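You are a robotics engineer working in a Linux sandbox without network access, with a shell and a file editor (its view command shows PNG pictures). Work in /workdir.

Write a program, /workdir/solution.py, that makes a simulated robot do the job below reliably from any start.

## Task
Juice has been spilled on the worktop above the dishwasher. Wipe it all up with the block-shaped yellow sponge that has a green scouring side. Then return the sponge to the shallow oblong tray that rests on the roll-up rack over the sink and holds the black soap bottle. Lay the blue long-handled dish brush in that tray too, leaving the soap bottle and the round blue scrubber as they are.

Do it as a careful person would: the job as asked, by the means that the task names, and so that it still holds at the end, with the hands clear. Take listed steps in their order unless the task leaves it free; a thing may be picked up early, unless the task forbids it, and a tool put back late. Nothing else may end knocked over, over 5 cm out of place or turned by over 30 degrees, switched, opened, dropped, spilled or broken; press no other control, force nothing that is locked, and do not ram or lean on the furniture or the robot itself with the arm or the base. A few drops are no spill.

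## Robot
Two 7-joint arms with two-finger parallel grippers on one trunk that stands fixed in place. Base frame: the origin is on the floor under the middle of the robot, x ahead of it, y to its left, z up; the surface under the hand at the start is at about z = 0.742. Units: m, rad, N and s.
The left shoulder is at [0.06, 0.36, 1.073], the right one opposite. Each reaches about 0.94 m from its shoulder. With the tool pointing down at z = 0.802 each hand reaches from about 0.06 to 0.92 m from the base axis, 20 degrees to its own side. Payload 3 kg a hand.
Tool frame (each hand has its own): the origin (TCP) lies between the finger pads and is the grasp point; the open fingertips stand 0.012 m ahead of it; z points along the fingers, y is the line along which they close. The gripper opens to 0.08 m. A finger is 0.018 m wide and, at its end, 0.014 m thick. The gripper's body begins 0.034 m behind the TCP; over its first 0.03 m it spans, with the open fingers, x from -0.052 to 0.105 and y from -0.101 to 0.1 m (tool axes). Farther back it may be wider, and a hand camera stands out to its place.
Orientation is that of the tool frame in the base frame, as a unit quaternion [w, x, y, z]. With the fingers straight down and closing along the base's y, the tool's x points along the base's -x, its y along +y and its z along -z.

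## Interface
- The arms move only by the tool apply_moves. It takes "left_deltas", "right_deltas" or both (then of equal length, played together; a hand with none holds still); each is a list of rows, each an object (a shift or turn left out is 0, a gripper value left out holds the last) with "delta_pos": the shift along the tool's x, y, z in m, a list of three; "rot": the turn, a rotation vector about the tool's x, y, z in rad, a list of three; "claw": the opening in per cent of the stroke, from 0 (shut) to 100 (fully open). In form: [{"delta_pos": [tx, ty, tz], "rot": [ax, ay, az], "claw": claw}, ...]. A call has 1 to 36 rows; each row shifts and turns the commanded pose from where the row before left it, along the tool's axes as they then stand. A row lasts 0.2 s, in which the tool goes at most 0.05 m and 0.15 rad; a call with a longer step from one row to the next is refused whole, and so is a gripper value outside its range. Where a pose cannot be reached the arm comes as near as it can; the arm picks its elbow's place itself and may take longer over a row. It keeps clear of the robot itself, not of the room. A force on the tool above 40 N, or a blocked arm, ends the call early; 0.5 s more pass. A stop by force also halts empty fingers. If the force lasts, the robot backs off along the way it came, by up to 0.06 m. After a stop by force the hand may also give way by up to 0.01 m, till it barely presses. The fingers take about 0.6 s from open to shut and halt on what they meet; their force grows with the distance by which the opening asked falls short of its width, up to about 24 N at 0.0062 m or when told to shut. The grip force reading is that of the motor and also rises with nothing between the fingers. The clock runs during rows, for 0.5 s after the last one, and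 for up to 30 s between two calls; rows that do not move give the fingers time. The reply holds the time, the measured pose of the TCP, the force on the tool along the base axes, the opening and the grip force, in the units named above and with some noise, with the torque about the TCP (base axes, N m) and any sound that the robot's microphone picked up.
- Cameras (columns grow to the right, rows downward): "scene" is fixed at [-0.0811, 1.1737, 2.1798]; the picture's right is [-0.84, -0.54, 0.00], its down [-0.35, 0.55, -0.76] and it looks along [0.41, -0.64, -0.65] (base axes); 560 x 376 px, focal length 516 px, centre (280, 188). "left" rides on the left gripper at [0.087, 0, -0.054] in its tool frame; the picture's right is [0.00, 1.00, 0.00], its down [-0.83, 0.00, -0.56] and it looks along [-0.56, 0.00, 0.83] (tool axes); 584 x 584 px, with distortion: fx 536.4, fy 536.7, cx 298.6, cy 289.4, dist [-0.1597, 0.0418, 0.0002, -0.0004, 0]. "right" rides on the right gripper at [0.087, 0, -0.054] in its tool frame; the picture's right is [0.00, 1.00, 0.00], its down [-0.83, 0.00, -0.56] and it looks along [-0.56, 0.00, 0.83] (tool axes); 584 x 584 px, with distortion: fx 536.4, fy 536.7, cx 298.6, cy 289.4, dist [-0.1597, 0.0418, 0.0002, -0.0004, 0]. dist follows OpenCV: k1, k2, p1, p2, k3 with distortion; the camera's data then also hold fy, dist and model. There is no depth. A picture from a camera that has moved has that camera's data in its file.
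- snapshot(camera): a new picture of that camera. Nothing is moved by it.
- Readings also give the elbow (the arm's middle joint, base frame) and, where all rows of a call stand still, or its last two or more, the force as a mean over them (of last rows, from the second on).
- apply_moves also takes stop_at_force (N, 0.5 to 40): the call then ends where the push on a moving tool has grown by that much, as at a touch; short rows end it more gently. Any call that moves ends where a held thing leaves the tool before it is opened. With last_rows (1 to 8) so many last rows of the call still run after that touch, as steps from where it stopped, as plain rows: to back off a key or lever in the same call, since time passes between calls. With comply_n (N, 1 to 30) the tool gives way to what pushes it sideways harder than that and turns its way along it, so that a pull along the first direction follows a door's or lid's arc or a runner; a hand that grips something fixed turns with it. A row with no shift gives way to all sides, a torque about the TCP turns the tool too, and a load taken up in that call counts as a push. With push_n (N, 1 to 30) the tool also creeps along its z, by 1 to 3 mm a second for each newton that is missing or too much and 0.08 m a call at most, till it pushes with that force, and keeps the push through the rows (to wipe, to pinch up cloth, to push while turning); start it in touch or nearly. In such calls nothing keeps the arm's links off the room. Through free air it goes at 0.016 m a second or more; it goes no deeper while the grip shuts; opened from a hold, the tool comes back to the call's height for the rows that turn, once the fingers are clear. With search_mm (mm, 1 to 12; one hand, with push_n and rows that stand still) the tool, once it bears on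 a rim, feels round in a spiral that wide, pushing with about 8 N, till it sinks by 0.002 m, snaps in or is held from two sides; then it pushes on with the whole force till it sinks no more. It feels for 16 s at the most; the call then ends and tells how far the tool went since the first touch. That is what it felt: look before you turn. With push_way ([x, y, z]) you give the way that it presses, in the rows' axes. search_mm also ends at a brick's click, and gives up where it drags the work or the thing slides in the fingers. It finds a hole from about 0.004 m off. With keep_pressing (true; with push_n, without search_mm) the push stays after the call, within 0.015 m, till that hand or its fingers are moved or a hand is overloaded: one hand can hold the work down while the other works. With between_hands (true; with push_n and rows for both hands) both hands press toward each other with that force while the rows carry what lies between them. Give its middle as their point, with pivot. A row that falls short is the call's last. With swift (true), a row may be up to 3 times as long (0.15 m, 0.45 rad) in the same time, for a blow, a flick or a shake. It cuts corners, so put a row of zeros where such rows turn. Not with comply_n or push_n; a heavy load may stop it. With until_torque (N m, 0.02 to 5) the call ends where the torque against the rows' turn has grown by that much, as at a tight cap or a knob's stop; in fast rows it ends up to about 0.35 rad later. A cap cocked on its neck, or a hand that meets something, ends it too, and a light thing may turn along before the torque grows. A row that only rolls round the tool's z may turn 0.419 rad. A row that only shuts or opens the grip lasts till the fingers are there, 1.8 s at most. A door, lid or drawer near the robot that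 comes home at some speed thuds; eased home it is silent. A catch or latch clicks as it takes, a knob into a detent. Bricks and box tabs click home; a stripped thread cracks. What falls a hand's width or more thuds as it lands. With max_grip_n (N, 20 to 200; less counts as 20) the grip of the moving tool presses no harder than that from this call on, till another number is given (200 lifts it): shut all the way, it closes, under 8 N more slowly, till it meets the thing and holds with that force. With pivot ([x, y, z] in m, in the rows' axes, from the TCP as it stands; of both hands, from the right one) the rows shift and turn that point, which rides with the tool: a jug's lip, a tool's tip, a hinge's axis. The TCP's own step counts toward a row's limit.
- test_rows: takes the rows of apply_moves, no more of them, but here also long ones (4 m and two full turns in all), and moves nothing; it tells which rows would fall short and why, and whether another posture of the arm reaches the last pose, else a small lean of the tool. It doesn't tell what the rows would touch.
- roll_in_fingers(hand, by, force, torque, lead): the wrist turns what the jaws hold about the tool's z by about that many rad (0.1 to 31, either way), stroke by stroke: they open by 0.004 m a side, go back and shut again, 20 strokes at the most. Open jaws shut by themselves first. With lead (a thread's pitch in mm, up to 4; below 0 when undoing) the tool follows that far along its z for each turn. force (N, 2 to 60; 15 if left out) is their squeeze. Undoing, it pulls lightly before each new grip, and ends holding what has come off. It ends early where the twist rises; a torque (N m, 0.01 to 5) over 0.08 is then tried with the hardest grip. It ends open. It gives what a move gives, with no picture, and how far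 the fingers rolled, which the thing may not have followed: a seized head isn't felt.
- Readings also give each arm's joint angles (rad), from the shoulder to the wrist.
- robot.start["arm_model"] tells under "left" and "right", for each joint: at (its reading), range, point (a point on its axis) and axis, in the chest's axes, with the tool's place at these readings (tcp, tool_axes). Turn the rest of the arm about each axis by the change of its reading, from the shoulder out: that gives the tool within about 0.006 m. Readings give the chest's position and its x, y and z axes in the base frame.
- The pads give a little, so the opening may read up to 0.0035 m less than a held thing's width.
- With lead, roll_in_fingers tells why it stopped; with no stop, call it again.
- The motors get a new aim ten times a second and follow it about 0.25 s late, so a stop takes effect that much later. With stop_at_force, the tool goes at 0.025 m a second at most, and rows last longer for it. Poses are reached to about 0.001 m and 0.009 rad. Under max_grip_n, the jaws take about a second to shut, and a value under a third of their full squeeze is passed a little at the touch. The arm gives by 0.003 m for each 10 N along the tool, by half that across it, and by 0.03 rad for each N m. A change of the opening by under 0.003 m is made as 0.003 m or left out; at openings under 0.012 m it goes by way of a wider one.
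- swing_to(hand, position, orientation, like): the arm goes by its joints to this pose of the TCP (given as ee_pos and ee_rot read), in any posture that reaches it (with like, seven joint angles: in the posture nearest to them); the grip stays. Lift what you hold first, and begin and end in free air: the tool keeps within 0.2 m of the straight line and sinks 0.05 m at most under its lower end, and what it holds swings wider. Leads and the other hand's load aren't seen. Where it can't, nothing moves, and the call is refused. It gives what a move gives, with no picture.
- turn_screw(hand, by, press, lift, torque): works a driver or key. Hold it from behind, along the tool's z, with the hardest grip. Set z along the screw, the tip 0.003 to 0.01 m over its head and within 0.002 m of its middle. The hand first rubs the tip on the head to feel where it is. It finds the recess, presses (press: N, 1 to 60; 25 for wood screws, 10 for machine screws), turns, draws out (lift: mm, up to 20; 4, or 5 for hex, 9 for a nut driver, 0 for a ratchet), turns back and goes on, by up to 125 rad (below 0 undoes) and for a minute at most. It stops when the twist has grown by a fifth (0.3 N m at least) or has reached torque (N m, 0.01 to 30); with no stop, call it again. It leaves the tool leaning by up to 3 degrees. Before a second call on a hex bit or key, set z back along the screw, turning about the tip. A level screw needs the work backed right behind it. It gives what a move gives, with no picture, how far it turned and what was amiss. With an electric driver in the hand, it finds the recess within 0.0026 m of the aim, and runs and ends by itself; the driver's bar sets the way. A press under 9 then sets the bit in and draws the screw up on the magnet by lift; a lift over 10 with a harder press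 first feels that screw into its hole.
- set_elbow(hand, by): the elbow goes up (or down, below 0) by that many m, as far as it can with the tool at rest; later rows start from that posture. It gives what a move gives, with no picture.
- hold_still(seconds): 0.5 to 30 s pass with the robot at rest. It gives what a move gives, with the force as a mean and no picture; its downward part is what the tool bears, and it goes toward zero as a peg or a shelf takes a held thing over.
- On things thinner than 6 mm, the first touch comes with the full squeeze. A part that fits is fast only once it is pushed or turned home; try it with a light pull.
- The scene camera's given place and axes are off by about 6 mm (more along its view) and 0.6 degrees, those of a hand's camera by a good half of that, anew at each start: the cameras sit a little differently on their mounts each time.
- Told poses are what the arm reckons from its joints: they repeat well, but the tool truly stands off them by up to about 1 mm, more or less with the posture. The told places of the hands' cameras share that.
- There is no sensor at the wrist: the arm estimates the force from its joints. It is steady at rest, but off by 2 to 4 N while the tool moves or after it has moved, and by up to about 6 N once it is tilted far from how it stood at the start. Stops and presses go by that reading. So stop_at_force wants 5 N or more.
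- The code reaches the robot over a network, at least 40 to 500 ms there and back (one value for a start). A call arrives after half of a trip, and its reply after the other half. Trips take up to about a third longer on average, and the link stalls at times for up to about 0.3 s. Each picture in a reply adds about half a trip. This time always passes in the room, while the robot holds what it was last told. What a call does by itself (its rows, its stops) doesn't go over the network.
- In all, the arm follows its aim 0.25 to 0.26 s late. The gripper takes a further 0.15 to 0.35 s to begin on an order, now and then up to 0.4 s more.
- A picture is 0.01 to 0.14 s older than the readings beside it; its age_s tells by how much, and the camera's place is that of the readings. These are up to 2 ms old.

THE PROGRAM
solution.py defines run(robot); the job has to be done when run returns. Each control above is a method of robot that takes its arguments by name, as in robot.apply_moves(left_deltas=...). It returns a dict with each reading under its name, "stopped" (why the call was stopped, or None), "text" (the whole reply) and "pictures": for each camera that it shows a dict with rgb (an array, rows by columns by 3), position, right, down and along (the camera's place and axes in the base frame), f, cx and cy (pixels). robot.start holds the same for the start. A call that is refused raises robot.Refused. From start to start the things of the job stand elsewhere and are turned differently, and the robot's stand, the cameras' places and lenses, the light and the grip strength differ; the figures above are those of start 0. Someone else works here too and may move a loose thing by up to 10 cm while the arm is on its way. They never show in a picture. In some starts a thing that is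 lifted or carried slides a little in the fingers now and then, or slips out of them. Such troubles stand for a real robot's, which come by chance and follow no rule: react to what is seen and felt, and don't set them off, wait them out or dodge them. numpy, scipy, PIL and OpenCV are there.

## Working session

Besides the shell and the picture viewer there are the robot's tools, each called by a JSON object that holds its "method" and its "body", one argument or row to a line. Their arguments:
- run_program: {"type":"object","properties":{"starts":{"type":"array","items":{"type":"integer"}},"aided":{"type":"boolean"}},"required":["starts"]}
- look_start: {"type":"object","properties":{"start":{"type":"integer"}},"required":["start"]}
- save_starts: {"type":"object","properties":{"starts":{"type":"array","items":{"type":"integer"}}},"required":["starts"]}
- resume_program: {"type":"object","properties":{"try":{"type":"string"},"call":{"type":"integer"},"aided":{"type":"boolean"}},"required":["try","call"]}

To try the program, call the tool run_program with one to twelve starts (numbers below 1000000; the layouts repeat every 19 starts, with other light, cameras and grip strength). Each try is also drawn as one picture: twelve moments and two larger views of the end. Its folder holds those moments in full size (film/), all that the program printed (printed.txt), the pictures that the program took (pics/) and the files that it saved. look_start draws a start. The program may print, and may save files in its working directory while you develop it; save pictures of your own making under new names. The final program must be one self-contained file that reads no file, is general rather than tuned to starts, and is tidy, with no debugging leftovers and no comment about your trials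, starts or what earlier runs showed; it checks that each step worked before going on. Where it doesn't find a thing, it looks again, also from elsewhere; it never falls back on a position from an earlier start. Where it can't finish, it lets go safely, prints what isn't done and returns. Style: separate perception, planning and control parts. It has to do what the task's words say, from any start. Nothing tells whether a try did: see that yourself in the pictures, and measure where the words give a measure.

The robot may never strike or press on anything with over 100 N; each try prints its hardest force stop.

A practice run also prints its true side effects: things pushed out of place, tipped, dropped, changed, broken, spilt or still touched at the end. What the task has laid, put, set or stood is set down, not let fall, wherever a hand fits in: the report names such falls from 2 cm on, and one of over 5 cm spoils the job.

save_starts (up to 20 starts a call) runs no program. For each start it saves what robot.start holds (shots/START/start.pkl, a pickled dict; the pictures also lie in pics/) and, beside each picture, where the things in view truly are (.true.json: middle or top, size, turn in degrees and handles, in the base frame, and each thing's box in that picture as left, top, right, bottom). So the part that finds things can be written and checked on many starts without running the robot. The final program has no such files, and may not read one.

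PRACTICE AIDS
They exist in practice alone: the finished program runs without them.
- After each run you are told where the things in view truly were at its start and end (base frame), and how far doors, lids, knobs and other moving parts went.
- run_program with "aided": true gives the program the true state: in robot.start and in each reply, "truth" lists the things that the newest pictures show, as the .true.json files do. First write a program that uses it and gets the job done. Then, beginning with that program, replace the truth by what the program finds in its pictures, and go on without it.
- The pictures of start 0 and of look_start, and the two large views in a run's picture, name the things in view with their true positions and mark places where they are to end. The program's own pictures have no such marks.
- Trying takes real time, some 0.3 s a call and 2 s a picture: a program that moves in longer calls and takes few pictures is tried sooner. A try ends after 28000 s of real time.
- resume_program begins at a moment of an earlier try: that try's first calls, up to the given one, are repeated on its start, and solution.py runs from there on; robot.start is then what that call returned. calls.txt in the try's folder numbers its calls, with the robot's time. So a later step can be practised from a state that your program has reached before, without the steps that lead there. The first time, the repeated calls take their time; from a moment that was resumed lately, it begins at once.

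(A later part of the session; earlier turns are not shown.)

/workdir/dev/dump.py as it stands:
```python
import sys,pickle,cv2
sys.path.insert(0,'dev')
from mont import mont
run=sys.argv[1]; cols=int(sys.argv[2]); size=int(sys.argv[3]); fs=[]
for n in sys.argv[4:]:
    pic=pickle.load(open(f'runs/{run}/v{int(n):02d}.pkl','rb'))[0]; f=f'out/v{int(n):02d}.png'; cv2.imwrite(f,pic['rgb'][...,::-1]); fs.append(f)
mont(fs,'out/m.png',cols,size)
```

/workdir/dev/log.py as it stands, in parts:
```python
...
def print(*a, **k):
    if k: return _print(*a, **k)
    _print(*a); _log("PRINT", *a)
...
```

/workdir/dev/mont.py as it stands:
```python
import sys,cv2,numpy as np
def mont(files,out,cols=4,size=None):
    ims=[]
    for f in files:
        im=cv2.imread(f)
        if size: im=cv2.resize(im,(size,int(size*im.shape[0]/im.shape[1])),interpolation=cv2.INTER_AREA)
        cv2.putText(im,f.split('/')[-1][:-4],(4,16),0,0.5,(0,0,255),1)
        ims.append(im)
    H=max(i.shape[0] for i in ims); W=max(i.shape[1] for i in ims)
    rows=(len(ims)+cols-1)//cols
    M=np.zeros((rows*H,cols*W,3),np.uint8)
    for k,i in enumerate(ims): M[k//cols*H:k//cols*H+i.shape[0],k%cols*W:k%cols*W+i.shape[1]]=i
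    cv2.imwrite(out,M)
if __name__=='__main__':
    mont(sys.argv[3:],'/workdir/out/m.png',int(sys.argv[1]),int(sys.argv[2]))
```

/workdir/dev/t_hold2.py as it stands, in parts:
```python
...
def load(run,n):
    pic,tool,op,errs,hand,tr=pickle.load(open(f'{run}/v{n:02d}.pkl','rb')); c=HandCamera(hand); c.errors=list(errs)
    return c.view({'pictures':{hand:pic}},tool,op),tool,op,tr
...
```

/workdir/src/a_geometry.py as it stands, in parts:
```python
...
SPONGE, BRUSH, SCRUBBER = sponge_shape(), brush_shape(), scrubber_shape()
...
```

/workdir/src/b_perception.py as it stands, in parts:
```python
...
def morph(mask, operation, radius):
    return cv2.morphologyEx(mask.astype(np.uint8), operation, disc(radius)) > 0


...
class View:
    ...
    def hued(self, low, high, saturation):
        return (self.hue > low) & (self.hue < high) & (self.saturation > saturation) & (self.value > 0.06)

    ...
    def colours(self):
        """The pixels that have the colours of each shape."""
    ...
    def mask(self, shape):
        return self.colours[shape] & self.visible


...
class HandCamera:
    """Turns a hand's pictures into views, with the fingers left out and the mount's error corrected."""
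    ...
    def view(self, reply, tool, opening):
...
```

View /workdir/runs/017_start144/film.png

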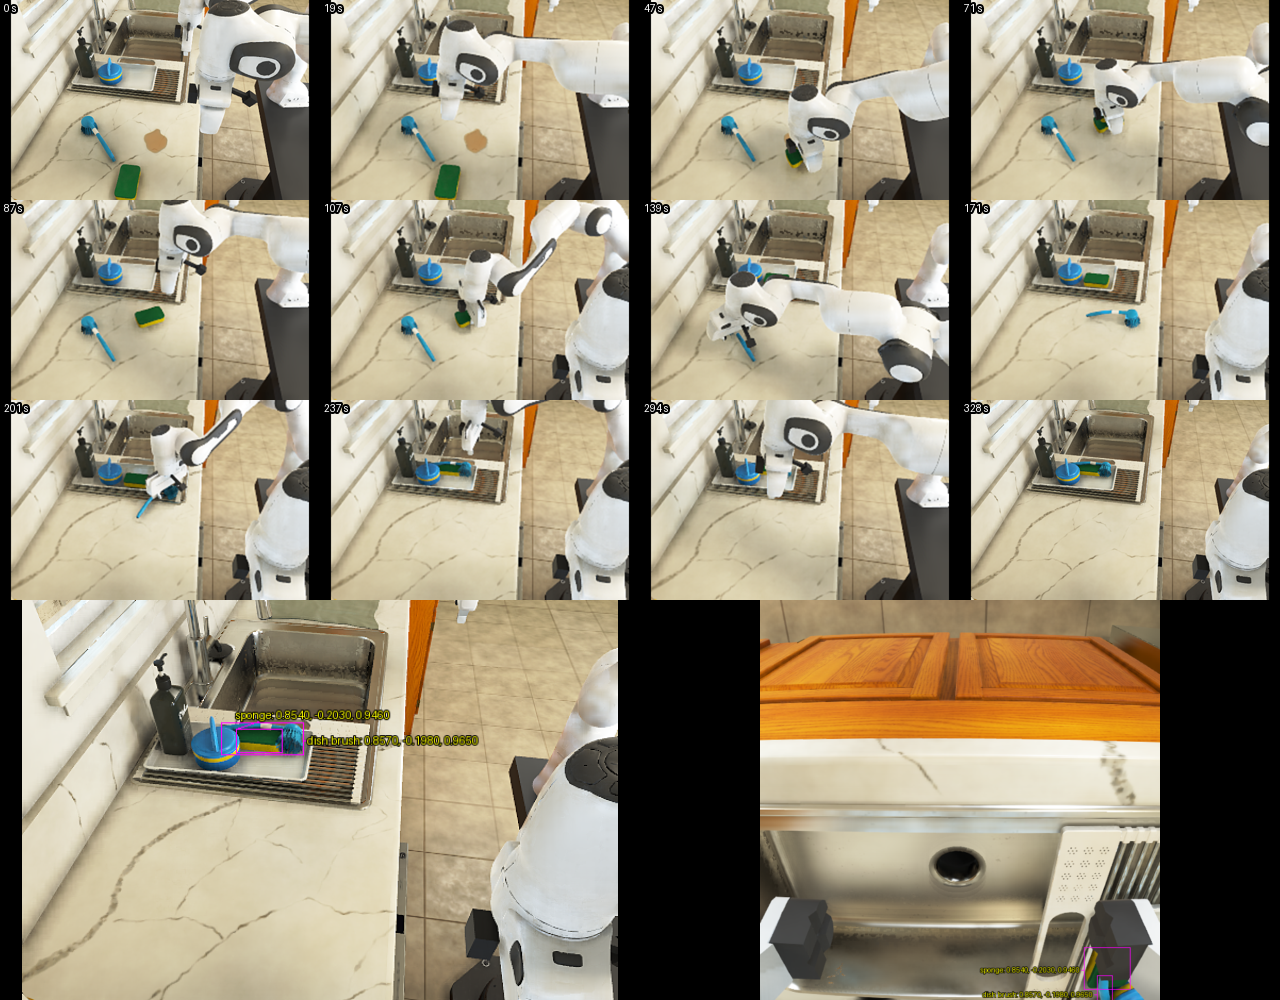

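```bash
cd /workdir && awk '$1>170' runs/017_start144/log.txt | grep -v "look" | cut -c1-190 | sed -n '14,90p'
```

```text
 184.9    mv r 1  [0.6383, -0.0456, 1.0199] F [0.9, -0.5, 1.3] w 0.0799 0.1 
 185.6    mv r 1  [0.6383, -0.0456, 1.0199] F [0.9, -0.5, 1.2] w 0.0799 0.1 
 187.7    mv r 7  [0.6365, -0.0494, 1.1099] F [1.0, -0.3, -0.9] w 0.0799 0.2 
 188.8    mv r 3  [0.6308, -0.0537, 1.1439] F [-0.8, -0.3, 0.1] w 0.0799 0.0 
 190.9    mv r 7  [0.6584, -0.1102, 1.1437] F [0.3, 0.1, 0.5] w 0.0799 0.2 
 190.9   measure dish brush m 0.86 at [ 0.651 -0.079  0.953] yaw 45 tilt 97 bottom 0.9172 ERR [-1.3 -1.9  0.7] yaw -6.2
 190.9   settle dish brush m 0.86 at [ 0.651 -0.079  0.953] yaw 45 tilt 97 bottom 0.9172 ERR [-1.3 -1.9  0.7] yaw -6.2
 190.9 PLAN dish brush right site [0.006 0.003 0.031] tilt/yaw [-0.061  0.14  -0.716] goal [ 0.772 -0.165  0.96 ] -8 cost 4.1 strokes 0
 197.1    mv r 13  [0.6646, -0.08, 1.0445] F [-0.5, -1.1, -0.3] w 0.0799 0.0 
 197.1   fit dish brush m 0.85 at [ 0.653 -0.077  0.953] yaw 45 tilt 97 bottom 0.9172 ERR [0.1 0.2 0.7] yaw -6.2
 199.0    mv r 6  [0.6575, -0.0772, 0.99] F [-0.2, -1.1, 1.2] w 0.0799 0.1 
 199.0   fit dish brush m 0.88 at [ 0.652 -0.078  0.953] yaw 45 tilt 97 bottom 0.9172 ERR [-0.3 -1.1  0.7] yaw -6.2
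 201.4    mv r 4 {'stop_at_force': 10} [0.652, -0.0755, 0.955] F [0.1, -0.6, 0.9] w 0.0799 0.0 
 202.5    mv r 1  [0.652, -0.0755, 0.9555] F [1.0, -1.0, 0.3] w 0.0454 8.4 
 203.3    mv r 1  [0.6521, -0.0755, 0.9555] F [1.0, -1.1, 0.3] w 0.0454 8.2 
 203.3   fit dish brush m 0.86 at [ 0.65  -0.079  0.947] yaw 44 tilt 97 bottom 0.9112 ERR [-3.8 -2.7 -6.3] yaw -6.6
 204.7    mv r 3  [0.6526, -0.0756, 0.9998] F [0.3, -0.4, -1.1] w 0.0454 8.1 
 204.7   fit dish brush m 0.90 at [ 0.651 -0.079  0.996] yaw 44 tilt 96 bottom 0.9604 ERR [-3.6 -3.  -1. ] yaw -6.6
 204.7 HAS_SLID True
 206.0    mv r 2  [0.6528, -0.0753, 0.9948] F [0.7, -1.1, 0.5] w 0.0454 7.8 
 206.0 HAS_SLID False
 209.6    mv r 14  [0.6529, -0.2116, 0.9859] F [-0.2, 0.4, -0.8] w 0.0451 7.3 
 209.6 HAS_SLID False
 211.4    mv r 6  [0.7738, -0.1954, 0.9859] F [0.1, -0.6, 0.0] w 0.0451 7.9 
 211.4 HAS_SLID False
 212.6    mv r 2  [0.7732, -0.1957, 0.9721] F [-2.0, -0.7, 3.6] w 0.0454 8.2 
 212.6 HAS_SLID False
 214.9    mv r 15 {'stop_at_force': 6.0} [0.7739, -0.1953, 0.9673] F [-1.1, 0.8, 4.1] w 0.0454 7.6 stopped in row 8 (right hand): the force on the tool changed by as much as was asked; the c
 216.6    mv r 12 {'stop_at_force': 6.0} [0.7735, -0.1959, 0.9658] F [-1.2, -0.4, 6.2] w 0.0454 7.7 stopped in row 6 (right hand): the force on the tool changed by as much as was asked; the 
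 218.2    mv r 1  [0.7734, -0.1954, 0.9674] F [-2.5, -1.3, 3.9] w 0.0797 0.0 
 218.9    mv r 1  [0.7734, -0.1954, 0.9674] F [-2.5, -1.2, 3.8] w 0.0797 0.1 
 220.9    mv r 7  [0.7729, -0.2026, 1.0524] F [-0.2, -0.5, -0.4] w 0.0799 0.1 
 223.8    mv r 12  [0.7311, -0.182, 1.1262] F [0.0, 0.4, -0.5] w 0.0799 0.1 
 225.9    mv r 7  [0.7488, -0.2726, 1.1267] F [0.6, 0.1, -0.3] w 0.0799 0.1 
 225.9   measure dish brush m 0.88 at [ 0.776 -0.199  0.963] yaw -6 tilt 83 bottom 0.9307 ERR [-1.8 -1.2 -0.7] yaw -6.8
 225.9   settle dish brush m 0.88 at [ 0.776 -0.199  0.963] yaw -6 tilt 83 bottom 0.9307 ERR [-1.8 -1.2 -0.7] yaw -6.8
 230.7    mv r 2  [0.7376, -0.2511, 1.1479] F [0.9, -0.5, 0.2] w 0.0799 0.1 
 232.8    mv r 7  [0.7065, -0.1303, 1.1481] F [0.5, 0.4, -0.8] w 0.0799 0.1 
 232.8   measure scrubber m 0.91 at [ 0.937 -0.137  0.973] yaw 127 tilt 9 bottom 0.9255
 232.8   settle scrubber m 0.88 at [ 0.937 -0.138  0.973] yaw 123 tilt 0 bottom 0.9326
 232.8 MEASURE_TRAY (True, array([ 0.905, -0.157,  0.933]), np.float64(2.0), array([ 0.937, -0.138,  0.933]), array([ 1.008, -0.164,  0.933]), [np.float64(0.9139337537428059), np.float64(0.9
 236.9    mv r 3  [0.7222, -0.1189, 1.148] F [0.1, -1.0, 0.3] w 0.0799 0.1 
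 239.0    mv r 7  [0.7409, -0.1791, 1.1468] F [-0.2, 0.1, 0.0] w 0.0799 0.1 
 239.0   measure sponge m 0.60 at [ 0.863 -0.202  0.954] yaw 176 tilt 20 bottom 0.9221 ERR [8.6 1.5 8.2] yaw 83.6
 244.1    mv r 8  [0.7472, -0.1768, 1.1275] F [0.3, 0.4, -0.1] w 0.0799 0.0 
 246.2    mv r 7  [0.7648, -0.2687, 1.1283] F [0.6, -1.0, 0.3] w 0.0799 0.0 
 246.2   measure sponge m 0.62 at [ 0.866 -0.203  0.944] yaw 6 tilt 41 bottom 0.9032 ERR [12.   0.1 -1.6] yaw -85.6
 250.5    mv r 5  [0.6764, -0.2322, 1.2726] F [0.2, 1.2, 0.7] w 0.0799 0.0 
 252.6    mv r 7  [0.6386, -0.1103, 1.2721] F [-0.8, -0.5, 0.7] w 0.0799 0.1 
 252.6   spot sponge m 0.60 at [ 0.884 -0.196  0.93 ] yaw 42 tilt 0 bottom 0.9156 ERR [ 30.3   7.4 -16.4] yaw -50.1
 254.9    mv r 6  [0.7689, -0.1718, 1.127] F [-0.2, -0.9, 1.1] w 0.0799 0.1 
 256.9    mv r 7  [0.7861, -0.2624, 1.1279] F [-0.4, -0.1, -0.1] w 0.0799 0.1 
 256.9   measure sponge m 0.60 at [ 0.865 -0.207  0.947] yaw -2 tilt 33 bottom 0.9118 ERR [11.1 -3.8  1.3] yaw 85.9
 262.7    mv r 11  [0.4189, -0.4383, 1.1925] F [0.6, -0.9, 0.4] w 0.0799 0.1 
 264.8    mv l 7  [0.6368, 0.3552, 1.2353] F [0.3, 0.1, 1.0] w 0.0794 0.1 
 266.9    mv l 7  [0.6215, 0.2279, 1.2353] F [0.0, 0.5, 0.2] w 0.0794 0.1 
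 266.9   spot sponge none
 269.6    mv l 10  [0.6629, 0.1633, 1.1956] F [0.4, -0.2, 1.3] w 0.0794 0.3 
 271.6    mv l 7  [0.5847, 0.0057, 1.1974] F [-0.8, -0.3, 1.7] w 0.0794 0.1 
 271.6   spot sponge m 0.83 at [ 0.883 -0.216  0.93 ] yaw -163 tilt 0 bottom 0.9156 ERR [ 29.  -12.5 -16.4] yaw -74.7
 275.1    mv l 12  [0.4189, 0.4403, 1.1925] F [1.0, -0.8, 1.1] w 0.0794 0.0 
 277.8    mv r 10  [0.7736, -0.2602, 1.1266] F [1.2, -0.3, -0.1] w 0.0799 0.0 
 279.7    mv r 6  [0.7677, -0.1883, 1.1282] F [-0.9, -1.4, 1.5] w 0.0799 0.0 
 279.7   measure sponge m 0.63 at [ 0.876 -0.201  0.938] yaw -174 tilt 18 bottom 0.9079 ERR [22.4  1.8 -7.7] yaw -86.5
 285.5    mv r 11  [0.4192, -0.44, 1.1923] F [-0.2, 0.4, -0.3] w 0.0799 0.0 
 287.6    mv l 7  [0.648, 0.5538, 1.2351] F [0.1, -1.8, 1.5] w 0.0794 0.0 
 289.7    mv l 7  [0.6762, 0.428, 1.2359] F [0.0, -0.8, 2.1] w 0.0794 0.2 
 289.7   spot sponge none
 292.4    mv l 10  [0.7682, 0.3414, 1.1966] F [2.1, 0.9, 2.4] w 0.0794 0.0 
 294.5    mv l 7  [0.7416, 0.1685, 1.1953] F [0.5, -0.1, 1.8] w 0.0794 0.0 
 294.5   spot sponge none
 297.5    mv l 11  [0.4199, 0.4405, 1.1926] F [1.6, -0.9, 1.6] w 0.0794 0.0 
 299.4    mv r 6  [0.5749, -0.3199, 1.2346] F [0.1, -0.4, 0.6] w 0.0799 0.1 
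 301.4    mv r 7  [0.548, -0.1941, 1.2355] F [0.2, -0.2, 0.5] w 0.0799 0.0 
 301.4   spot sponge m 0.49 at [ 0.888 -0.179  0.93 ] yaw 91 tilt 0 bottom 0.9156 ERR [ 33.6  24.  -16.4] yaw -0.8
 304.0    mv r 7  [0.7713, -0.1566, 1.1262] F [0.5, 0.2, 1.0] w 0.0799 0.1 
 306.0    mv r 7  [0.791, -0.2475, 1.1289] F [0.0, -0.5, 0.7] w 0.0799 0.0 
```

```bash
cd /workdir && grep "PLAN\|settle sponge\|MEASURE_TRAY" runs/017_start144/log.txt | cut -c1-200; ls runs/017_start144/v*.pkl | wc -l; awk '$1>203 && $1<240' runs/017_start144/log.txt | grep look | tr '\n' ' '; python3 dev/t_plan.py 11
```

```text
   6.4 MEASURE_TRAY (True, array([ 0.906, -0.154,  0.931]), np.float64(0.9), array([ 0.927, -0.141,  0.931]), array([ 1.013, -0.165,  0.931]), [np.float64(0.9139337537428059)])
  26.6   settle sponge m 0.98 at [0.731 0.348 0.928] yaw 92 tilt 0 bottom 0.9139 ERR [ 1.2 -1.5 -1.1] yaw -0.2
  26.6 PLAN sponge left site [0.    0.    0.007] tilt/yaw [ 0.     0.    -1.539] goal [0.711 0.067 0.929] -150 cost 4.4 strokes 6
  89.2   settle sponge m 0.98 at [0.71  0.065 0.929] yaw 31 tilt 0 bottom 0.9148 ERR [-0.3 -1.2 -0.2] yaw -61.2
  93.9 PLAN sponge right site [0.    0.    0.007] tilt/yaw [-0.    -0.15   0.537] goal [ 0.802 -0.125  0.945] 1 cost 3.4 strokes 0
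 126.3   settle sponge m 0.99 at [ 0.803 -0.126  0.946] yaw -180 tilt 0 bottom 0.9318 ERR [-0.5 -0.4 -0.2] yaw 88.1
 126.3 PLAN dish brush left site [0.07  0.    0.051] tilt/yaw [ 0.151 -0.218 -0.778] goal [0.618 0.067 0.914] 0 cost 7.4 strokes 0
 165.2 PLAN dish brush right site [0.007 0.    0.046] tilt/yaw [ 0.027 -0.021  0.271] goal [ 0.773 -0.198  0.931] -6 cost 1.6 strokes 0
 190.9 PLAN dish brush right site [0.006 0.003 0.031] tilt/yaw [-0.061  0.14  -0.716] goal [ 0.772 -0.165  0.96 ] -8 cost 4.1 strokes 0
 232.8 MEASURE_TRAY (True, array([ 0.905, -0.157,  0.933]), np.float64(2.0), array([ 0.937, -0.138,  0.933]), array([ 1.008, -0.164,  0.933]), [np.float64(0.9139337537428059), np.float64(0.91562489526
85
 203.3    look r v50  204.7    look r v51  206.0    look r v52  209.6    look r v53  211.4    look r v54  212.6    look r v55  223.8    look r v56  225.9    look r v57  230.7    look r v58  232.8    look r v59  236.9    look r v60  239.0    look r v61 11 True
   wipe sponge l site [0.    0.007] tilt [0. 0.] yaw -1.5 -> top [0.742 0.068] -150 cost 4.4 lvl 0.030 n4 risk 0.0 w0.066 wyaw -150 n6 1.7s
   sponge r site [0.    0.007] tilt [ 0.   -0.15] yaw 0.5 -> TRAY [-0.103  0.03 ] -178 cost 3.7 lvl 0.047 n4 risk 0.0 w0.066 1.1s
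   dish b l site [0.07  0.051] tilt [ 0.15 -0.22] yaw -0.8 -> top [0.619 0.068] 0 cost 7.4 lvl 0.030 n4 risk 0.0 w0.015 1.3s
   dish b r site [0.007 0.046] tilt [ 0.03 -0.02] yaw 0.3 -> TRAY [-0.133 -0.042] -5 cost 1.5 lvl 0.060 n5 risk 0.0 w0.048 1.4s
```

```bash
cd /workdir && python3 dev/dump.py 017_start144 4 320 47 48 49 50 51 53 54 55 56 57 58 59; ls runs/017_start144/film; python3 - <<'EOF'
import pickle
for n in range(44,60):
    tr=pickle.load(open(f'runs/017_start144/v{n:02d}.pkl','rb'))[5]
    print(n,[(t['name'],t['centre'],t.get('yaw')) for t in tr if t['name'] in('sponge','dish brush')])
EOF
```

```text
00_0s.png
01_19s.png
02_47s.png
03_71s.png
04_87s.png
05_107s.png
06_139s.png
07_171s.png
08_201s.png
09_237s.png
10_294s.png
11_328s.png
44 [('sponge', [0.803, -0.126, 0.946], None), ('dish brush', [0.701, 0.066, 0.94], 180.0)]
45 [('sponge', [0.803, -0.126, 0.946], None), ('dish brush', [0.701, 0.067, 1.0], 180.0)]
46 [('sponge', [0.803, -0.126, 0.946], None), ('dish brush', [0.702, -0.017, 0.938], -129.0)]
47 [('sponge', [0.803, -0.126, 0.946], None), ('dish brush', [0.702, -0.017, 0.938], -129.0)]
48 [('sponge', [0.803, -0.126, 0.946], None), ('dish brush', [0.702, -0.017, 0.938], -129.0)]
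49 [('sponge', [0.803, -0.126, 0.946], None), ('dish brush', [0.702, -0.017, 0.938], -129.0)]
50 [('sponge', [0.803, -0.126, 0.946], None), ('dish brush', [0.704, -0.016, 0.939], -129.0)]
51 [('sponge', [0.803, -0.126, 0.946], None), ('dish brush', [0.705, -0.016, 0.983], -129.0)]
52 [('sponge', [0.803, -0.126, 0.946], None), ('dish brush', [0.705, -0.015, 0.978], -129.0)]
53 [('sponge', [0.806, -0.199, 0.946], None), ('dish brush', [0.734, -0.217, 0.976], 178.0)]
54 [('sponge', [0.833, -0.2, 0.946], None), ('dish brush', [0.854, -0.201, 0.976], 178.0)]
55 [('sponge', [0.838, -0.202, 0.946], None), ('dish brush', [0.854, -0.202, 0.967], 177.0)]
56 [('sponge', [0.854, -0.203, 0.946], None), ('dish brush', [0.857, -0.198, 0.965], -179.0)]
57 [('sponge', [0.854, -0.203, 0.946], None), ('dish brush', [0.857, -0.198, 0.965], -179.0)]
58 [('sponge', [0.854, -0.203, 0.946], None), ('dish brush', [0.857, -0.198, 0.965], -179.0)]
59 [('sponge', [0.854, -0.203, 0.946], None), ('dish brush', [0.857, -0.198, 0.965], -179.0)]
```

View /workdir/out/m.png

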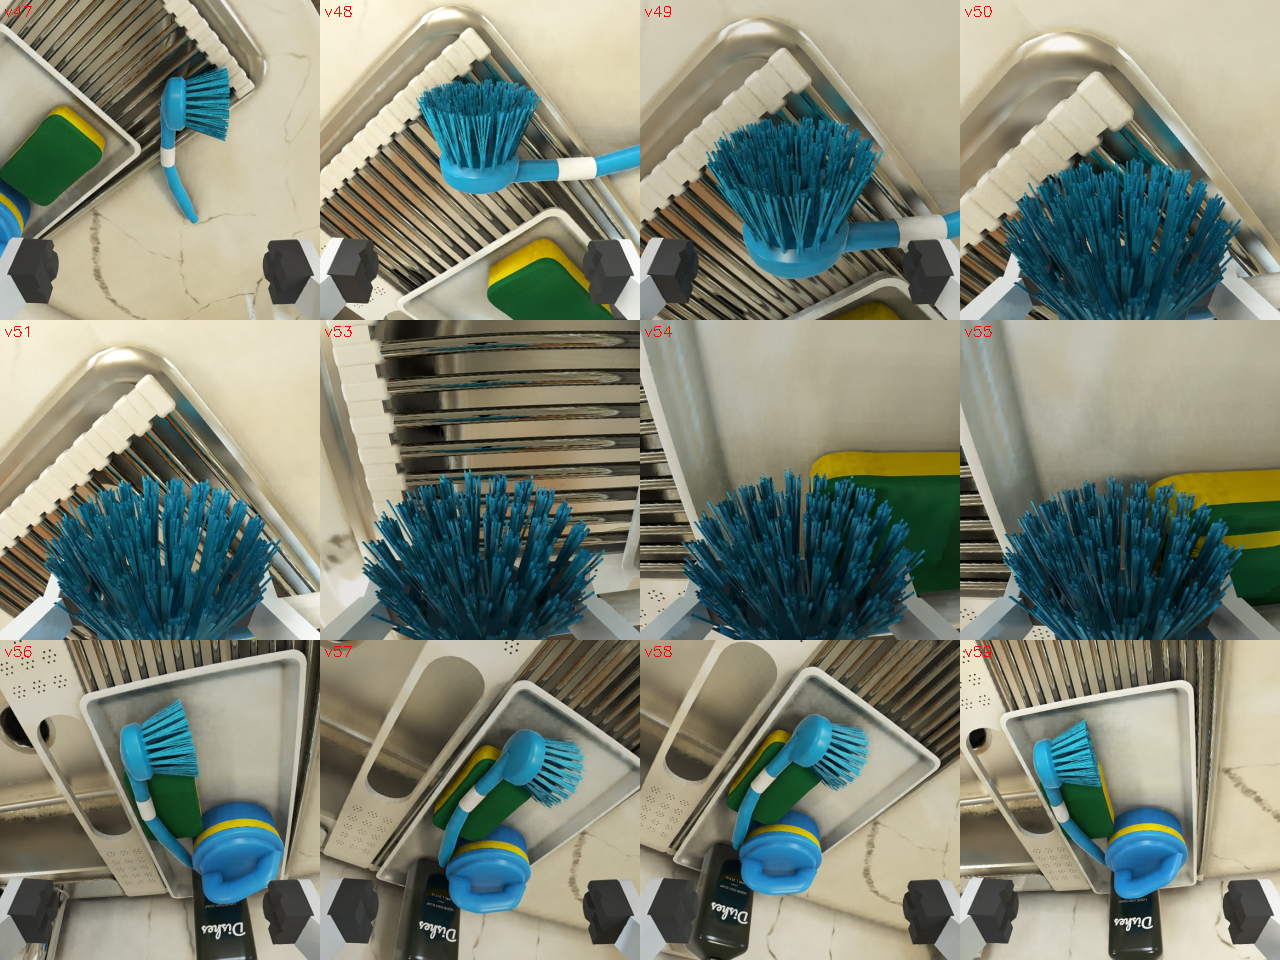

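```bash
cd /workdir && awk '$1>234 && $1<246' runs/017_start195/log.txt | cut -c1-150; awk '$1>120' runs/017_start192/log.txt | grep -A200 "0.031\] tilt" | grep "look\|fit\|HAS" | head -12 | cut -c1-150
```

```text
 234.6    mv l 17  [0.5919, 0.0765, 1.0305] F [0.1, -1.0, 0.5] w 0.08 0.1 
 234.6    look l v53
 234.6   fit dish brush m 0.84 at [0.58  0.079 0.94 ] yaw -35 tilt 93 bottom 0.9131 ERR [ 1.2 -0.4 -0.3] yaw -6.1
 236.9    mv l 6  [0.5852, 0.0794, 0.9771] F [-1.2, -0.1, 3.5] w 0.08 0.0 
 236.9    look l v54
 236.9   fit dish brush m 0.90 at [0.579 0.081 0.94 ] yaw -35 tilt 93 bottom 0.9131 ERR [-0.7  1.3 -0.3] yaw -6.1
 239.5    mv l 4 {'stop_at_force': 10} [0.5803, 0.0785, 0.9426] F [-0.4, -0.1, 2.8] w 0.08 0.2 
 240.8    mv l 1  [0.5803, 0.0786, 0.9427] F [-0.4, 0.0, 2.7] w 0.0456 4.7 
 241.7    mv l 1  [0.5803, 0.0786, 0.9427] F [-0.4, -0.1, 2.8] w 0.0456 3.9 
 242.8    mv l 1  [0.5804, 0.0786, 0.9427] F [-0.5, 0.1, 3.0] w 0.0447 19.7 
 244.2    mv l 1  [0.5804, 0.0786, 0.9427] F [-0.3, -0.2, 2.7] w 0.0447 15.9 
 244.2    look l v55
 244.2   fit dish brush m 0.73 at [0.575 0.079 0.922] yaw -35 tilt 94 bottom 0.8958 ERR [ -5.3   2.5 -17.3] yaw -5.1
 244.2 PRINT trying again: the dish brush does not sit in the fingers as planned
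 245.9    mv l 1  [0.5804, 0.0786, 0.9427] F [-0.6, 0.0, 2.7] w 0.0798 0.1 
 171.8    look l v42
 171.8   fit dish brush m 0.85 at [0.453 0.346 0.941] yaw 46 tilt 93 bottom 0.9146 ERR [-1.2  0.3  1.2] yaw -6.1
 173.9    look l v43
 173.9   fit dish brush m 0.91 at [0.453 0.348 0.941] yaw 46 tilt 93 bottom 0.9146 ERR [-1.2  1.8  1.2] yaw -6.1
 180.4    look l v44
 180.4   fit dish brush m 0.90 at [0.452 0.346 0.942] yaw 46 tilt 94 bottom 0.9156 ERR [-4.  -1.1  2.3] yaw -5.9
 182.0    look l v45
 182.0   fit dish brush m 0.89 at [0.452 0.346 0.987] yaw 46 tilt 94 bottom 0.9608 ERR [-4.3 -0.9  0.4] yaw -5.8
 182.0 HAS_SLID False
 187.4    look l v46
 187.4   fit dish brush m 0.90 at [ 0.441 -0.16   0.984] yaw -10 tilt 93 bottom 0.9573 ERR [-3.7  3.  -3.3] yaw -5.7
 187.4 HAS_SLID False
```

```bash
cd /workdir && python3 dev/dump.py 017_start195 4 320 53 54 55 57
```

```text
(no output)
```

View /workdir/out/m.png

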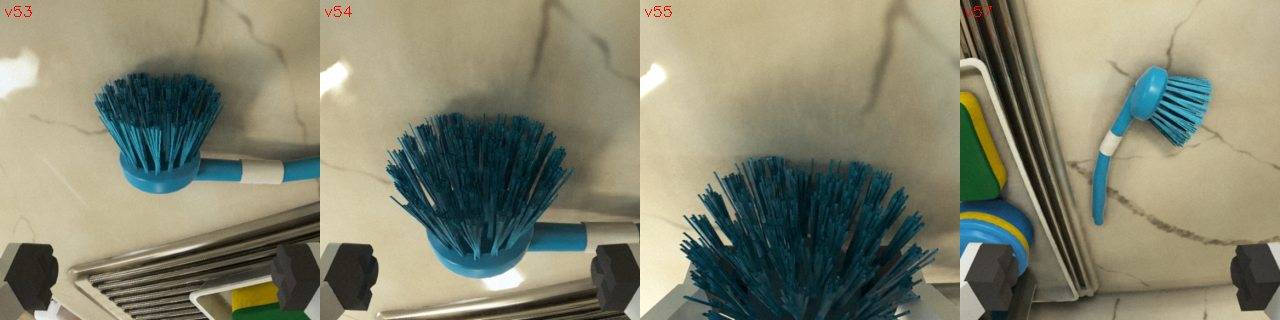

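```bash
cd /workdir && cat > dev/t_mask.py <<'EOF'
import sys,pickle
exec(open('src/a_geometry.py').read()+open('src/b_perception.py').read())
def load(run,n):
    pic,tool,op,errs,hand,tr=pickle.load(open(f'runs/{run}/v{n:02d}.pkl','rb')); c=HandCamera(hand); c.errors=list(errs)
    return c.view({'pictures':{hand:pic}},tool,op)
ims=[]
for a in sys.argv[1:]:
    run,n=a.split(':'); v=load(run,int(n)); im=(v.rgb*255).astype(np.uint8).copy()
    m=v.mask(BRUSH); lit=v.value>0.22*np.percentile(v.value,75); h=v.hued(180,216,0.42)
    im[m]=(0,0,255); im[h&~lit]=(255,0,0); im[~v.visible]//=3
    g=v.hued(150,180,0.3)|v.hued(180,216,0.25)&~h; im[g]=(0,255,0)
    ims.append(cv2.resize(im[...,::-1],(320,320)))
cv2.imwrite('out/m.png',np.hstack(ims))
EOF
python3 dev/t_mask.py 017_start195:55 017_start195:54 017_start144:50 015_start185:37; grep -B3 "HAS_SLID True" runs/01[3567]*/log.txt | grep "fit\|SLID" | cut -c1-170
```

```text
runs/013_start135/log.txt-  71.7   fit sponge m 0.96 at [0.47  0.124 0.928] yaw -179 tilt 0 bottom 0.9139 ERR [-1.  -2.2  0.1] yaw 88.6
runs/013_start135/log.txt:  71.7 HAS_SLID True
runs/013_start135/log.txt-  73.3   fit sponge m 0.98 at [0.469 0.122 0.949] yaw -179 tilt 1 bottom 0.9346 ERR [-1.2  0.2  0.2] yaw 88.6
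runs/013_start135/log.txt:  73.3 HAS_SLID True
runs/013_start140/log.txt-  74.4   fit sponge m 0.97 at [0.521 0.023 0.928] yaw -180 tilt 2 bottom 0.9124 ERR [-0.6 -1.3 -0.8] yaw 88.2
runs/013_start140/log.txt:  74.4 HAS_SLID True
runs/013_start140/log.txt-  76.1   fit sponge m 0.98 at [0.521 0.022 0.955] yaw -180 tilt 1 bottom 0.9406 ERR [-0.5 -0.1  1.2] yaw 88.2
runs/013_start140/log.txt:  76.1 HAS_SLID True
runs/013_start143/log.txt-  73.6   fit sponge m 0.97 at [0.417 0.076 0.929] yaw -180 tilt 1 bottom 0.9140 ERR [-0.5 -0.3 -0.2] yaw 88.5
runs/013_start143/log.txt:  73.6 HAS_SLID True
runs/013_start143/log.txt-  75.3   fit sponge m 0.98 at [0.417 0.075 0.952] yaw -180 tilt 1 bottom 0.9371 ERR [-1.1 -0.1  0.9] yaw 88.3
runs/013_start143/log.txt:  75.3 HAS_SLID True
runs/013_start144/log.txt-  70.3   fit sponge m 0.96 at [0.673 0.073 0.928] yaw -180 tilt 0 bottom 0.9140 ERR [-1.4 -1.5 -0.8] yaw 88.3
runs/013_start144/log.txt:  70.3 HAS_SLID True
runs/013_start144/log.txt-  71.8   fit sponge m 0.98 at [0.672 0.071 0.951] yaw -180 tilt 1 bottom 0.9357 ERR [-0.4 -0.3 -0.1] yaw 88.3
runs/013_start144/log.txt:  71.8 HAS_SLID True
runs/013_start148/log.txt-  74.9   fit sponge m 0.98 at [0.67  0.077 0.929] yaw -180 tilt 1 bottom 0.9141 ERR [-1.2 -0.2  0.1] yaw 88.2
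runs/013_start148/log.txt:  74.9 HAS_SLID True
runs/013_start148/log.txt-  76.5   fit sponge m 0.98 at [0.669 0.075 0.95 ] yaw -180 tilt 1 bottom 0.9350 ERR [-1.6 -0.4 -0.3] yaw 88.1
runs/013_start148/log.txt:  76.5 HAS_SLID True
runs/015_start172/log.txt-  78.8   fit sponge m 0.96 at [0.516 0.023 0.931] yaw -180 tilt 1 bottom 0.9165 ERR [-1.8 -1.5  2.4] yaw 88.2
runs/015_start172/log.txt:  78.8 HAS_SLID True
runs/015_start172/log.txt-  80.8   fit sponge m 0.99 at [0.516 0.023 0.948] yaw -180 tilt 1 bottom 0.9326 ERR [-0.7 -0.4  0.5] yaw 88.1
runs/015_start172/log.txt:  80.8 HAS_SLID True
runs/015_start174/log.txt-  78.7   fit sponge m 0.95 at [0.521 0.02  0.927] yaw -179 tilt 0 bottom 0.9130 ERR [-0.4 -1.4 -1.8] yaw 88.6
runs/015_start174/log.txt:  78.7 HAS_SLID True
runs/015_start174/log.txt-  80.5   fit sponge m 0.98 at [0.52  0.018 0.953] yaw -179 tilt 0 bottom 0.9387 ERR [-0.4 -0.5 -0.1] yaw 88.6
runs/015_start174/log.txt:  80.5 HAS_SLID True
runs/015_start179/log.txt-  71.2   fit sponge m 0.96 at [0.52  0.073 0.927] yaw -0 tilt 0 bottom 0.9128 ERR [-1.2 -1.  -2.1] yaw 88.0
runs/015_start179/log.txt:  71.2 HAS_SLID True
runs/015_start179/log.txt-  72.7   fit sponge m 0.98 at [0.519 0.072 0.952] yaw -0 tilt 1 bottom 0.9378 ERR [-0.8  0.2 -0.7] yaw 87.9
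runs/015_start179/log.txt:  72.7 HAS_SLID True
runs/015_start180/log.txt-  73.7   fit sponge m 0.98 at [0.522 0.022 0.928] yaw 180 tilt 0 bottom 0.9138 ERR [-0.8 -0.9 -0.8] yaw 87.9
runs/015_start180/log.txt:  73.7 HAS_SLID True
runs/015_start180/log.txt-  75.2   fit sponge m 0.98 at [0.522 0.022 0.95 ] yaw 180 tilt 2 bottom 0.9343 ERR [-0.5 -0.4 -0.2] yaw 87.9
runs/015_start180/log.txt:  75.2 HAS_SLID True
runs/015_start183/log.txt-  83.8   fit sponge m 0.98 at [0.479 0.039 0.929] yaw 150 tilt 1 bottom 0.9148 ERR [-1.3 -0.4  0.3] yaw 58.3
runs/015_start183/log.txt:  83.8 HAS_SLID True
runs/015_start183/log.txt-  86.1   fit sponge m 0.98 at [0.478 0.038 0.957] yaw 150 tilt 1 bottom 0.9423 ERR [-1.  -0.1 -0.1] yaw 58.2
runs/015_start183/log.txt:  86.1 HAS_SLID True
runs/015_start183/log.txt- 186.5   fit dish brush m 0.83 at [ 0.504 -0.241  0.993] yaw -3 tilt 0 bottom 0.9600 ERR [ -3.2  -2.3 -16.2] yaw -2.9
runs/015_start183/log.txt: 186.5 HAS_SLID True
runs/015_start185/log.txt-  73.7   fit sponge m 0.96 at [0.472 0.022 0.929] yaw -180 tilt 2 bottom 0.9133 ERR [-0.3 -1.2 -0.2] yaw 88.2
runs/015_start185/log.txt:  73.7 HAS_SLID True
runs/015_start185/log.txt-  75.3   fit sponge m 0.98 at [0.471 0.02  0.947] yaw -180 tilt 1 bottom 0.9320 ERR [0.3 0.3 0.1] yaw 88.1
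runs/015_start185/log.txt:  75.3 HAS_SLID True
runs/015_start187/log.txt-  80.5   fit sponge m 0.98 at [0.474 0.034 0.93 ] yaw 150 tilt 2 bottom 0.9148 ERR [-1.9 -0.4  1.4] yaw 58.5
runs/015_start187/log.txt:  80.5 HAS_SLID True
runs/015_start187/log.txt-  82.6   fit sponge m 0.98 at [0.473 0.032 0.954] yaw 150 tilt 1 bottom 0.9384 ERR [-0.6  0.4  0.6] yaw 58.3
runs/015_start187/log.txt:  82.6 HAS_SLID True
runs/015_start188/log.txt-  70.7   fit sponge m 0.98 at [0.478 0.037 0.928] yaw 150 tilt 3 bottom 0.9118 ERR [-1.9 -1.3 -0.6] yaw 58.3
runs/015_start188/log.txt:  70.7 HAS_SLID True
runs/016_start190/log.txt-  69.2   fit sponge m 0.98 at [0.518 0.076 0.928] yaw -0 tilt 1 bottom 0.9130 ERR [-0.2 -1.3 -1.1] yaw 88.0
runs/016_start190/log.txt:  69.2 HAS_SLID True
runs/016_start190/log.txt-  70.8   fit sponge m 0.98 at [0.517 0.074 0.953] yaw -0 tilt 0 bottom 0.9386 ERR [-1.3  0.1 -0.3] yaw 87.9
runs/016_start190/log.txt:  70.8 HAS_SLID True
runs/016_start191/log.txt-  70.1   fit sponge m 0.98 at [0.477 0.041 0.93 ] yaw 150 tilt 1 bottom 0.9147 ERR [-1.3 -0.6  0.7] yaw 58.3
runs/016_start191/log.txt:  70.1 HAS_SLID True
runs/016_start191/log.txt-  71.6   fit sponge m 0.98 at [0.476 0.04  0.953] yaw 150 tilt 1 bottom 0.9378 ERR [-1.   0.5  0.5] yaw 58.2
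runs/016_start191/log.txt:  71.6 HAS_SLID True
runs/016_start192/log.txt-  70.8   fit sponge m 0.95 at [0.468 0.125 0.928] yaw 0 tilt 0 bottom 0.9140 ERR [-0.5 -1.9  0.2] yaw 88.0
runs/016_start192/log.txt:  70.8 HAS_SLID True
runs/016_start192/log.txt-  72.3   fit sponge m 0.99 at [0.468 0.124 0.948] yaw -0 tilt 0 bottom 0.9333 ERR [-0.3  0.  -0.3] yaw 88.0
runs/016_start192/log.txt:  72.3 HAS_SLID True
runs/016_start193/log.txt-  79.5   fit sponge m 0.98 at [0.592 0.017 0.941] yaw -150 tilt 1 bottom 0.9262 ERR [ 0.6  0.8 -1.1] yaw -62.1
runs/016_start193/log.txt:  79.5 HAS_SLID True
runs/016_start194/log.txt-  77.0   fit sponge m 0.97 at [0.467 0.125 0.928] yaw -0 tilt 1 bottom 0.9136 ERR [-1.4 -1.5 -0.5] yaw 87.7
runs/016_start194/log.txt:  77.0 HAS_SLID True
runs/016_start194/log.txt-  78.8   fit sponge m 0.99 at [0.466 0.123 0.947] yaw -0 tilt 0 bottom 0.9330 ERR [-0.9  0.3 -0.9] yaw 87.7
runs/016_start194/log.txt:  78.8 HAS_SLID True
runs/016_start195/log.txt-  76.9   fit sponge m 0.98 at [0.471 0.074 0.93 ] yaw -180 tilt 1 bottom 0.9145 ERR [-1.1 -1.   0.7] yaw 88.1
runs/016_start195/log.txt:  76.9 HAS_SLID True
runs/016_start195/log.txt-  78.7   fit sponge m 0.98 at [0.471 0.073 0.956] yaw -180 tilt 2 bottom 0.9405 ERR [-1.  -0.7  1.5] yaw 88.1
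runs/016_start195/log.txt:  78.7 HAS_SLID True
runs/016_start196/log.txt-  75.7   fit sponge m 0.97 at [0.672 0.077 0.929] yaw 180 tilt 1 bottom 0.9138 ERR [-1.1 -1.4  0.1] yaw 87.9
runs/016_start196/log.txt:  75.7 HAS_SLID True
runs/016_start196/log.txt-  78.4   fit sponge m 0.98 at [0.673 0.076 0.95 ] yaw 180 tilt 1 bottom 0.9345 ERR [-0.7 -0.5 -0.2] yaw 87.9
runs/016_start196/log.txt:  78.4 HAS_SLID True
runs/016_start197/log.txt-  81.9   fit sponge m 0.98 at [0.515 0.024 0.927] yaw 180 tilt 2 bottom 0.9110 ERR [-0.2 -1.3 -2.4] yaw 88.0
runs/016_start197/log.txt:  81.9 HAS_SLID True
runs/016_start197/log.txt-  84.1   fit sponge m 0.98 at [0.514 0.023 0.949] yaw -180 tilt 1 bottom 0.9339 ERR [-0.7 -0.3 -0.3] yaw 88.0
runs/016_start197/log.txt:  84.1 HAS_SLID True
runs/016_start198/log.txt-  70.1   fit sponge m 0.97 at [0.517 0.077 0.925] yaw -0 tilt 3 bottom 0.9087 ERR [-1.  -0.9 -3.6] yaw 87.8
runs/016_start198/log.txt:  70.1 HAS_SLID True
runs/016_start198/log.txt-  71.5   fit sponge m 0.98 at [0.516 0.076 0.95 ] yaw -0 tilt 1 bottom 0.9352 ERR [-0.8 -0.4 -1.3] yaw 87.8
runs/016_start198/log.txt:  71.5 HAS_SLID True
runs/016_start199/log.txt-  68.0   fit sponge m 0.97 at [0.475 0.041 0.928] yaw 150 tilt 1 bottom 0.9138 ERR [-1.1 -0.2 -0.6] yaw 58.1
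runs/016_start199/log.txt:  68.0 HAS_SLID True
runs/016_start199/log.txt-  69.5   fit sponge m 0.98 at [0.474 0.039 0.949] yaw 150 tilt 2 bottom 0.9326 ERR [-1.   0.8 -0.4] yaw 58.0
runs/016_start199/log.txt:  69.5 HAS_SLID True
runs/016_start203/log.txt-  74.7   fit sponge m 0.97 at [0.376 0.037 0.926] yaw 150 tilt 3 bottom 0.9091 ERR [-0.8 -0.8 -3. ] yaw 58.2
runs/016_start203/log.txt:  74.7 HAS_SLID True
runs/016_start203/log.txt-  76.7   fit sponge m 0.99 at [0.374 0.036 0.959] yaw 150 tilt 2 bottom 0.9432 ERR [-1.4  0.6  0.9] yaw 58.1
runs/016_start203/log.txt:  76.7 HAS_SLID True
runs/016_start208/log.txt-  75.8   fit sponge m 0.97 at [0.556 0.036 0.928] yaw -150 tilt 0 bottom 0.9141 ERR [-0.5 -2.4 -0.5] yaw -61.7
runs/016_start208/log.txt:  75.8 HAS_SLID True
runs/016_start208/log.txt-  77.5   fit sponge m 0.99 at [0.557 0.035 0.949] yaw -150 tilt 0 bottom 0.9347 ERR [-1.5 -0.8  0.2] yaw -61.7
runs/016_start208/log.txt:  77.5 HAS_SLID True
runs/017_start144/log.txt-  70.7   fit sponge m 0.97 at [0.709 0.089 0.929] yaw -150 tilt 0 bottom 0.9144 ERR [ 0.1 -1.9 -0.1] yaw -61.9
runs/017_start144/log.txt:  70.7 HAS_SLID True
runs/017_start144/log.txt-  72.2   fit sponge m 0.97 at [0.709 0.088 0.952] yaw -150 tilt 3 bottom 0.9351 ERR [-0.8  0.1  0.1] yaw -62.0
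runs/017_start144/log.txt:  72.2 HAS_SLID True
runs/017_start144/log.txt- 204.7   fit dish brush m 0.90 at [ 0.651 -0.079  0.996] yaw 44 tilt 96 bottom 0.9604 ERR [-3.6 -3.  -1. ] yaw -6.6
runs/017_start144/log.txt: 204.7 HAS_SLID True
runs/017_start174/log.txt-  78.1   fit sponge m 0.95 at [0.519 0.022 0.927] yaw -180 tilt 1 bottom 0.9115 ERR [ 0.3 -1.6 -2.4] yaw 88.4
runs/017_start174/log.txt:  78.1 HAS_SLID True
runs/017_start174/log.txt-  80.1   fit sponge m 0.98 at [0.517 0.022 0.951] yaw -180 tilt 0 bottom 0.9369 ERR [-0.5 -0.3 -0.9] yaw 88.2
runs/017_start174/log.txt:  80.1 HAS_SLID True
runs/017_start192/log.txt-  72.4   fit sponge m 0.96 at [0.467 0.125 0.929] yaw -180 tilt 0 bottom 0.9145 ERR [-0.6 -1.3 -0. ] yaw 88.3
runs/017_start192/log.txt:  72.4 HAS_SLID True
runs/017_start192/log.txt-  74.1   fit sponge m 0.99 at [0.467 0.124 0.947] yaw -180 tilt 0 bottom 0.9327 ERR [-0.8 -0.1 -1. ] yaw 88.2
runs/017_start192/log.txt:  74.1 HAS_SLID True
runs/017_start193/log.txt-  75.0   fit sponge m 0.96 at [0.522 0.025 0.932] yaw -180 tilt 6 bottom 0.9127 ERR [-0.1 -1.1  3.5] yaw 88.3
runs/017_start193/log.txt:  75.0 HAS_SLID True
runs/017_start193/log.txt-  76.7   fit sponge m 0.97 at [0.522 0.024 0.954] yaw -180 tilt 3 bottom 0.9370 ERR [-0.3  0.5  1.1] yaw 88.2
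runs/017_start193/log.txt:  76.7 HAS_SLID True
runs/017_start193/log.txt- 194.7   fit dish brush m 0.76 at [ 0.629 -0.25   0.995] yaw -5 tilt 0 bottom 0.9618 ERR [ 1.4  0.8 -4.6] yaw -0.0
runs/017_start193/log.txt: 194.7 HAS_SLID True
runs/017_start195/log.txt-  74.3   fit sponge m 0.98 at [0.427 0.091 0.929] yaw 150 tilt 0 bottom 0.9148 ERR [-1.8 -0.4  0.3] yaw 58.3
runs/017_start195/log.txt:  74.3 HAS_SLID True
runs/017_start195/log.txt-  76.2   fit sponge m 0.98 at [0.426 0.09  0.953] yaw 150 tilt 0 bottom 0.9388 ERR [-0.6  0.1  0.1] yaw 58.3
runs/017_start195/log.txt:  76.2 HAS_SLID True
runs/017_start197/log.txt-  80.0   fit sponge m 0.98 at [0.474 0.042 0.927] yaw 150 tilt 2 bottom 0.9116 ERR [-1.3 -0.5 -1.7] yaw 58.0
runs/017_start197/log.txt:  80.0 HAS_SLID True
runs/017_start197/log.txt-  82.2   fit sponge m 0.98 at [0.472 0.041 0.95 ] yaw 150 tilt 1 bottom 0.9353 ERR [-1.1  0.4 -0.2] yaw 58.0
runs/017_start197/log.txt:  82.2 HAS_SLID True
runs/017_start199/log.txt-  70.8   fit sponge m 0.98 at [0.473 0.038 0.95 ] yaw 150 tilt 2 bottom 0.9340 ERR [-1.1  0.  -0. ] yaw 58.0
runs/017_start199/log.txt:  70.8 HAS_SLID True
runs/017_start208/log.txt-  74.1   fit sponge m 0.97 at [0.558 0.036 0.929] yaw -150 tilt 1 bottom 0.9146 ERR [-0.3 -2.1  0.5] yaw -61.7
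runs/017_start208/log.txt:  74.1 HAS_SLID True
runs/017_start208/log.txt-  75.8   fit sponge m 0.98 at [0.558 0.035 0.949] yaw -150 tilt 2 bottom 0.9333 ERR [-1.1 -0.8 -0.1] yaw -61.8
runs/017_start208/log.txt:  75.8 HAS_SLID True
```

View /workdir/out/m.png

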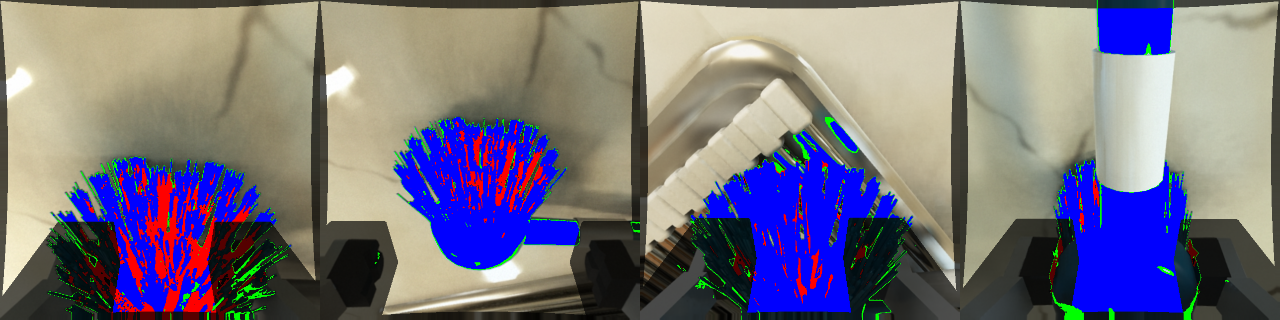

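```bash
cd /workdir && cat > dev/t_dark.py <<'EOF'
import sys,pickle,glob
exec(open('src/a_geometry.py').read()+open('src/b_perception.py').read())
def load(f):
    pic,tool,op,errs,hand,tr=pickle.load(open(f,'rb')); c=HandCamera(hand); c.errors=list(errs) or [np.zeros(3)]
    c.errors=c.errors*5
    return c.view({'pictures':{hand:pic}},tool,op)
v=load('runs/017_start195/v55.pkl'); d=v.hued(180,216,0.42)&~(v.value>0.22*np.percentile(v.value,75))&v.visible
print('bristles sat',np.percentile(v.saturation[d],[5,25,50,75]),'val',np.percentile(v.value[d],[5,50]))
for run in sorted(glob.glob('runs/01[3567]_*')):
    v=load(run+'/v03.pkl'); lit=v.value>0.22*np.percentile(v.value,75)
    far=~morph(morph(v.colours[BRUSH],cv2.MORPH_OPEN,3),cv2.MORPH_DILATE,25)
    d=v.hued(180,216,0.42)&~lit&far&v.visible
    print(run[5:],[int(morph(d&(v.saturation>s),cv2.MORPH_OPEN,1).sum()) for s in (0.42,0.55,0.65,0.75)],end=' | ')
EOF
python3 dev/t_dark.py
```

```text
bristles sat [0.49622725 0.62671147 0.82436088 0.91207443] val [0.09628088 0.14315718]
013_start135 [2141, 1985, 1764, 199] | 013_start140 [1779, 194, 0, 0] | 013_start143 [1863, 1737, 1587, 351] | 013_start144 [199, 146, 103, 0] | 013_start145 [1617, 1517, 934, 0] | 013_start148 [2242, 2013, 218, 0] | 015_start172 [1703, 1573, 1355, 0] | 015_start174 [1565, 1467, 1329, 219] | 015_start179 [1656, 1498, 1368, 510] | 015_start180 [3095, 2678, 1872, 0] | 015_start183 [1497, 1352, 1209, 0] | 015_start185 [672, 602, 479, 307] | 015_start187 [1051, 961, 836, 8] | 015_start188 [2796, 2166, 1124, 0] | 016_start190 [2392, 1905, 342, 0] | 016_start191 [2510, 1785, 58, 0] | 016_start192 [1887, 1674, 1350, 0] | 016_start193 [3069, 2549, 1692, 367] | 016_start194 [1718, 1633, 1279, 0] | 016_start195 [1464, 1337, 654, 0] | 016_start196 [80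, 63, 8, 0] | 016_start197 [1562, 1430, 1234, 5] | 016_start198 [1645, 1562, 1420, 5] | 016_start199 [3154, 2444, 989, 0] | 016_start203 [2700, 2132, 626, 0] | 016_start208 [1568, 1487, 1338, 22] | 017_start144 [133, 98, 64, 0] | 017_start174 [1565, 1446, 1317, 261] | 017_start192 [1690, 1550, 1286, 0] | 017_start193 [3052, 2559, 1687, 349] | 017_start195 [1411, 1288, 634, 0] | 017_start197 [1546, 1425, 1251, 8] | 017_start199 [3127, 2414, 1074, 0] | 017_start208 [1552, 1481, 1329, 38] | 
```

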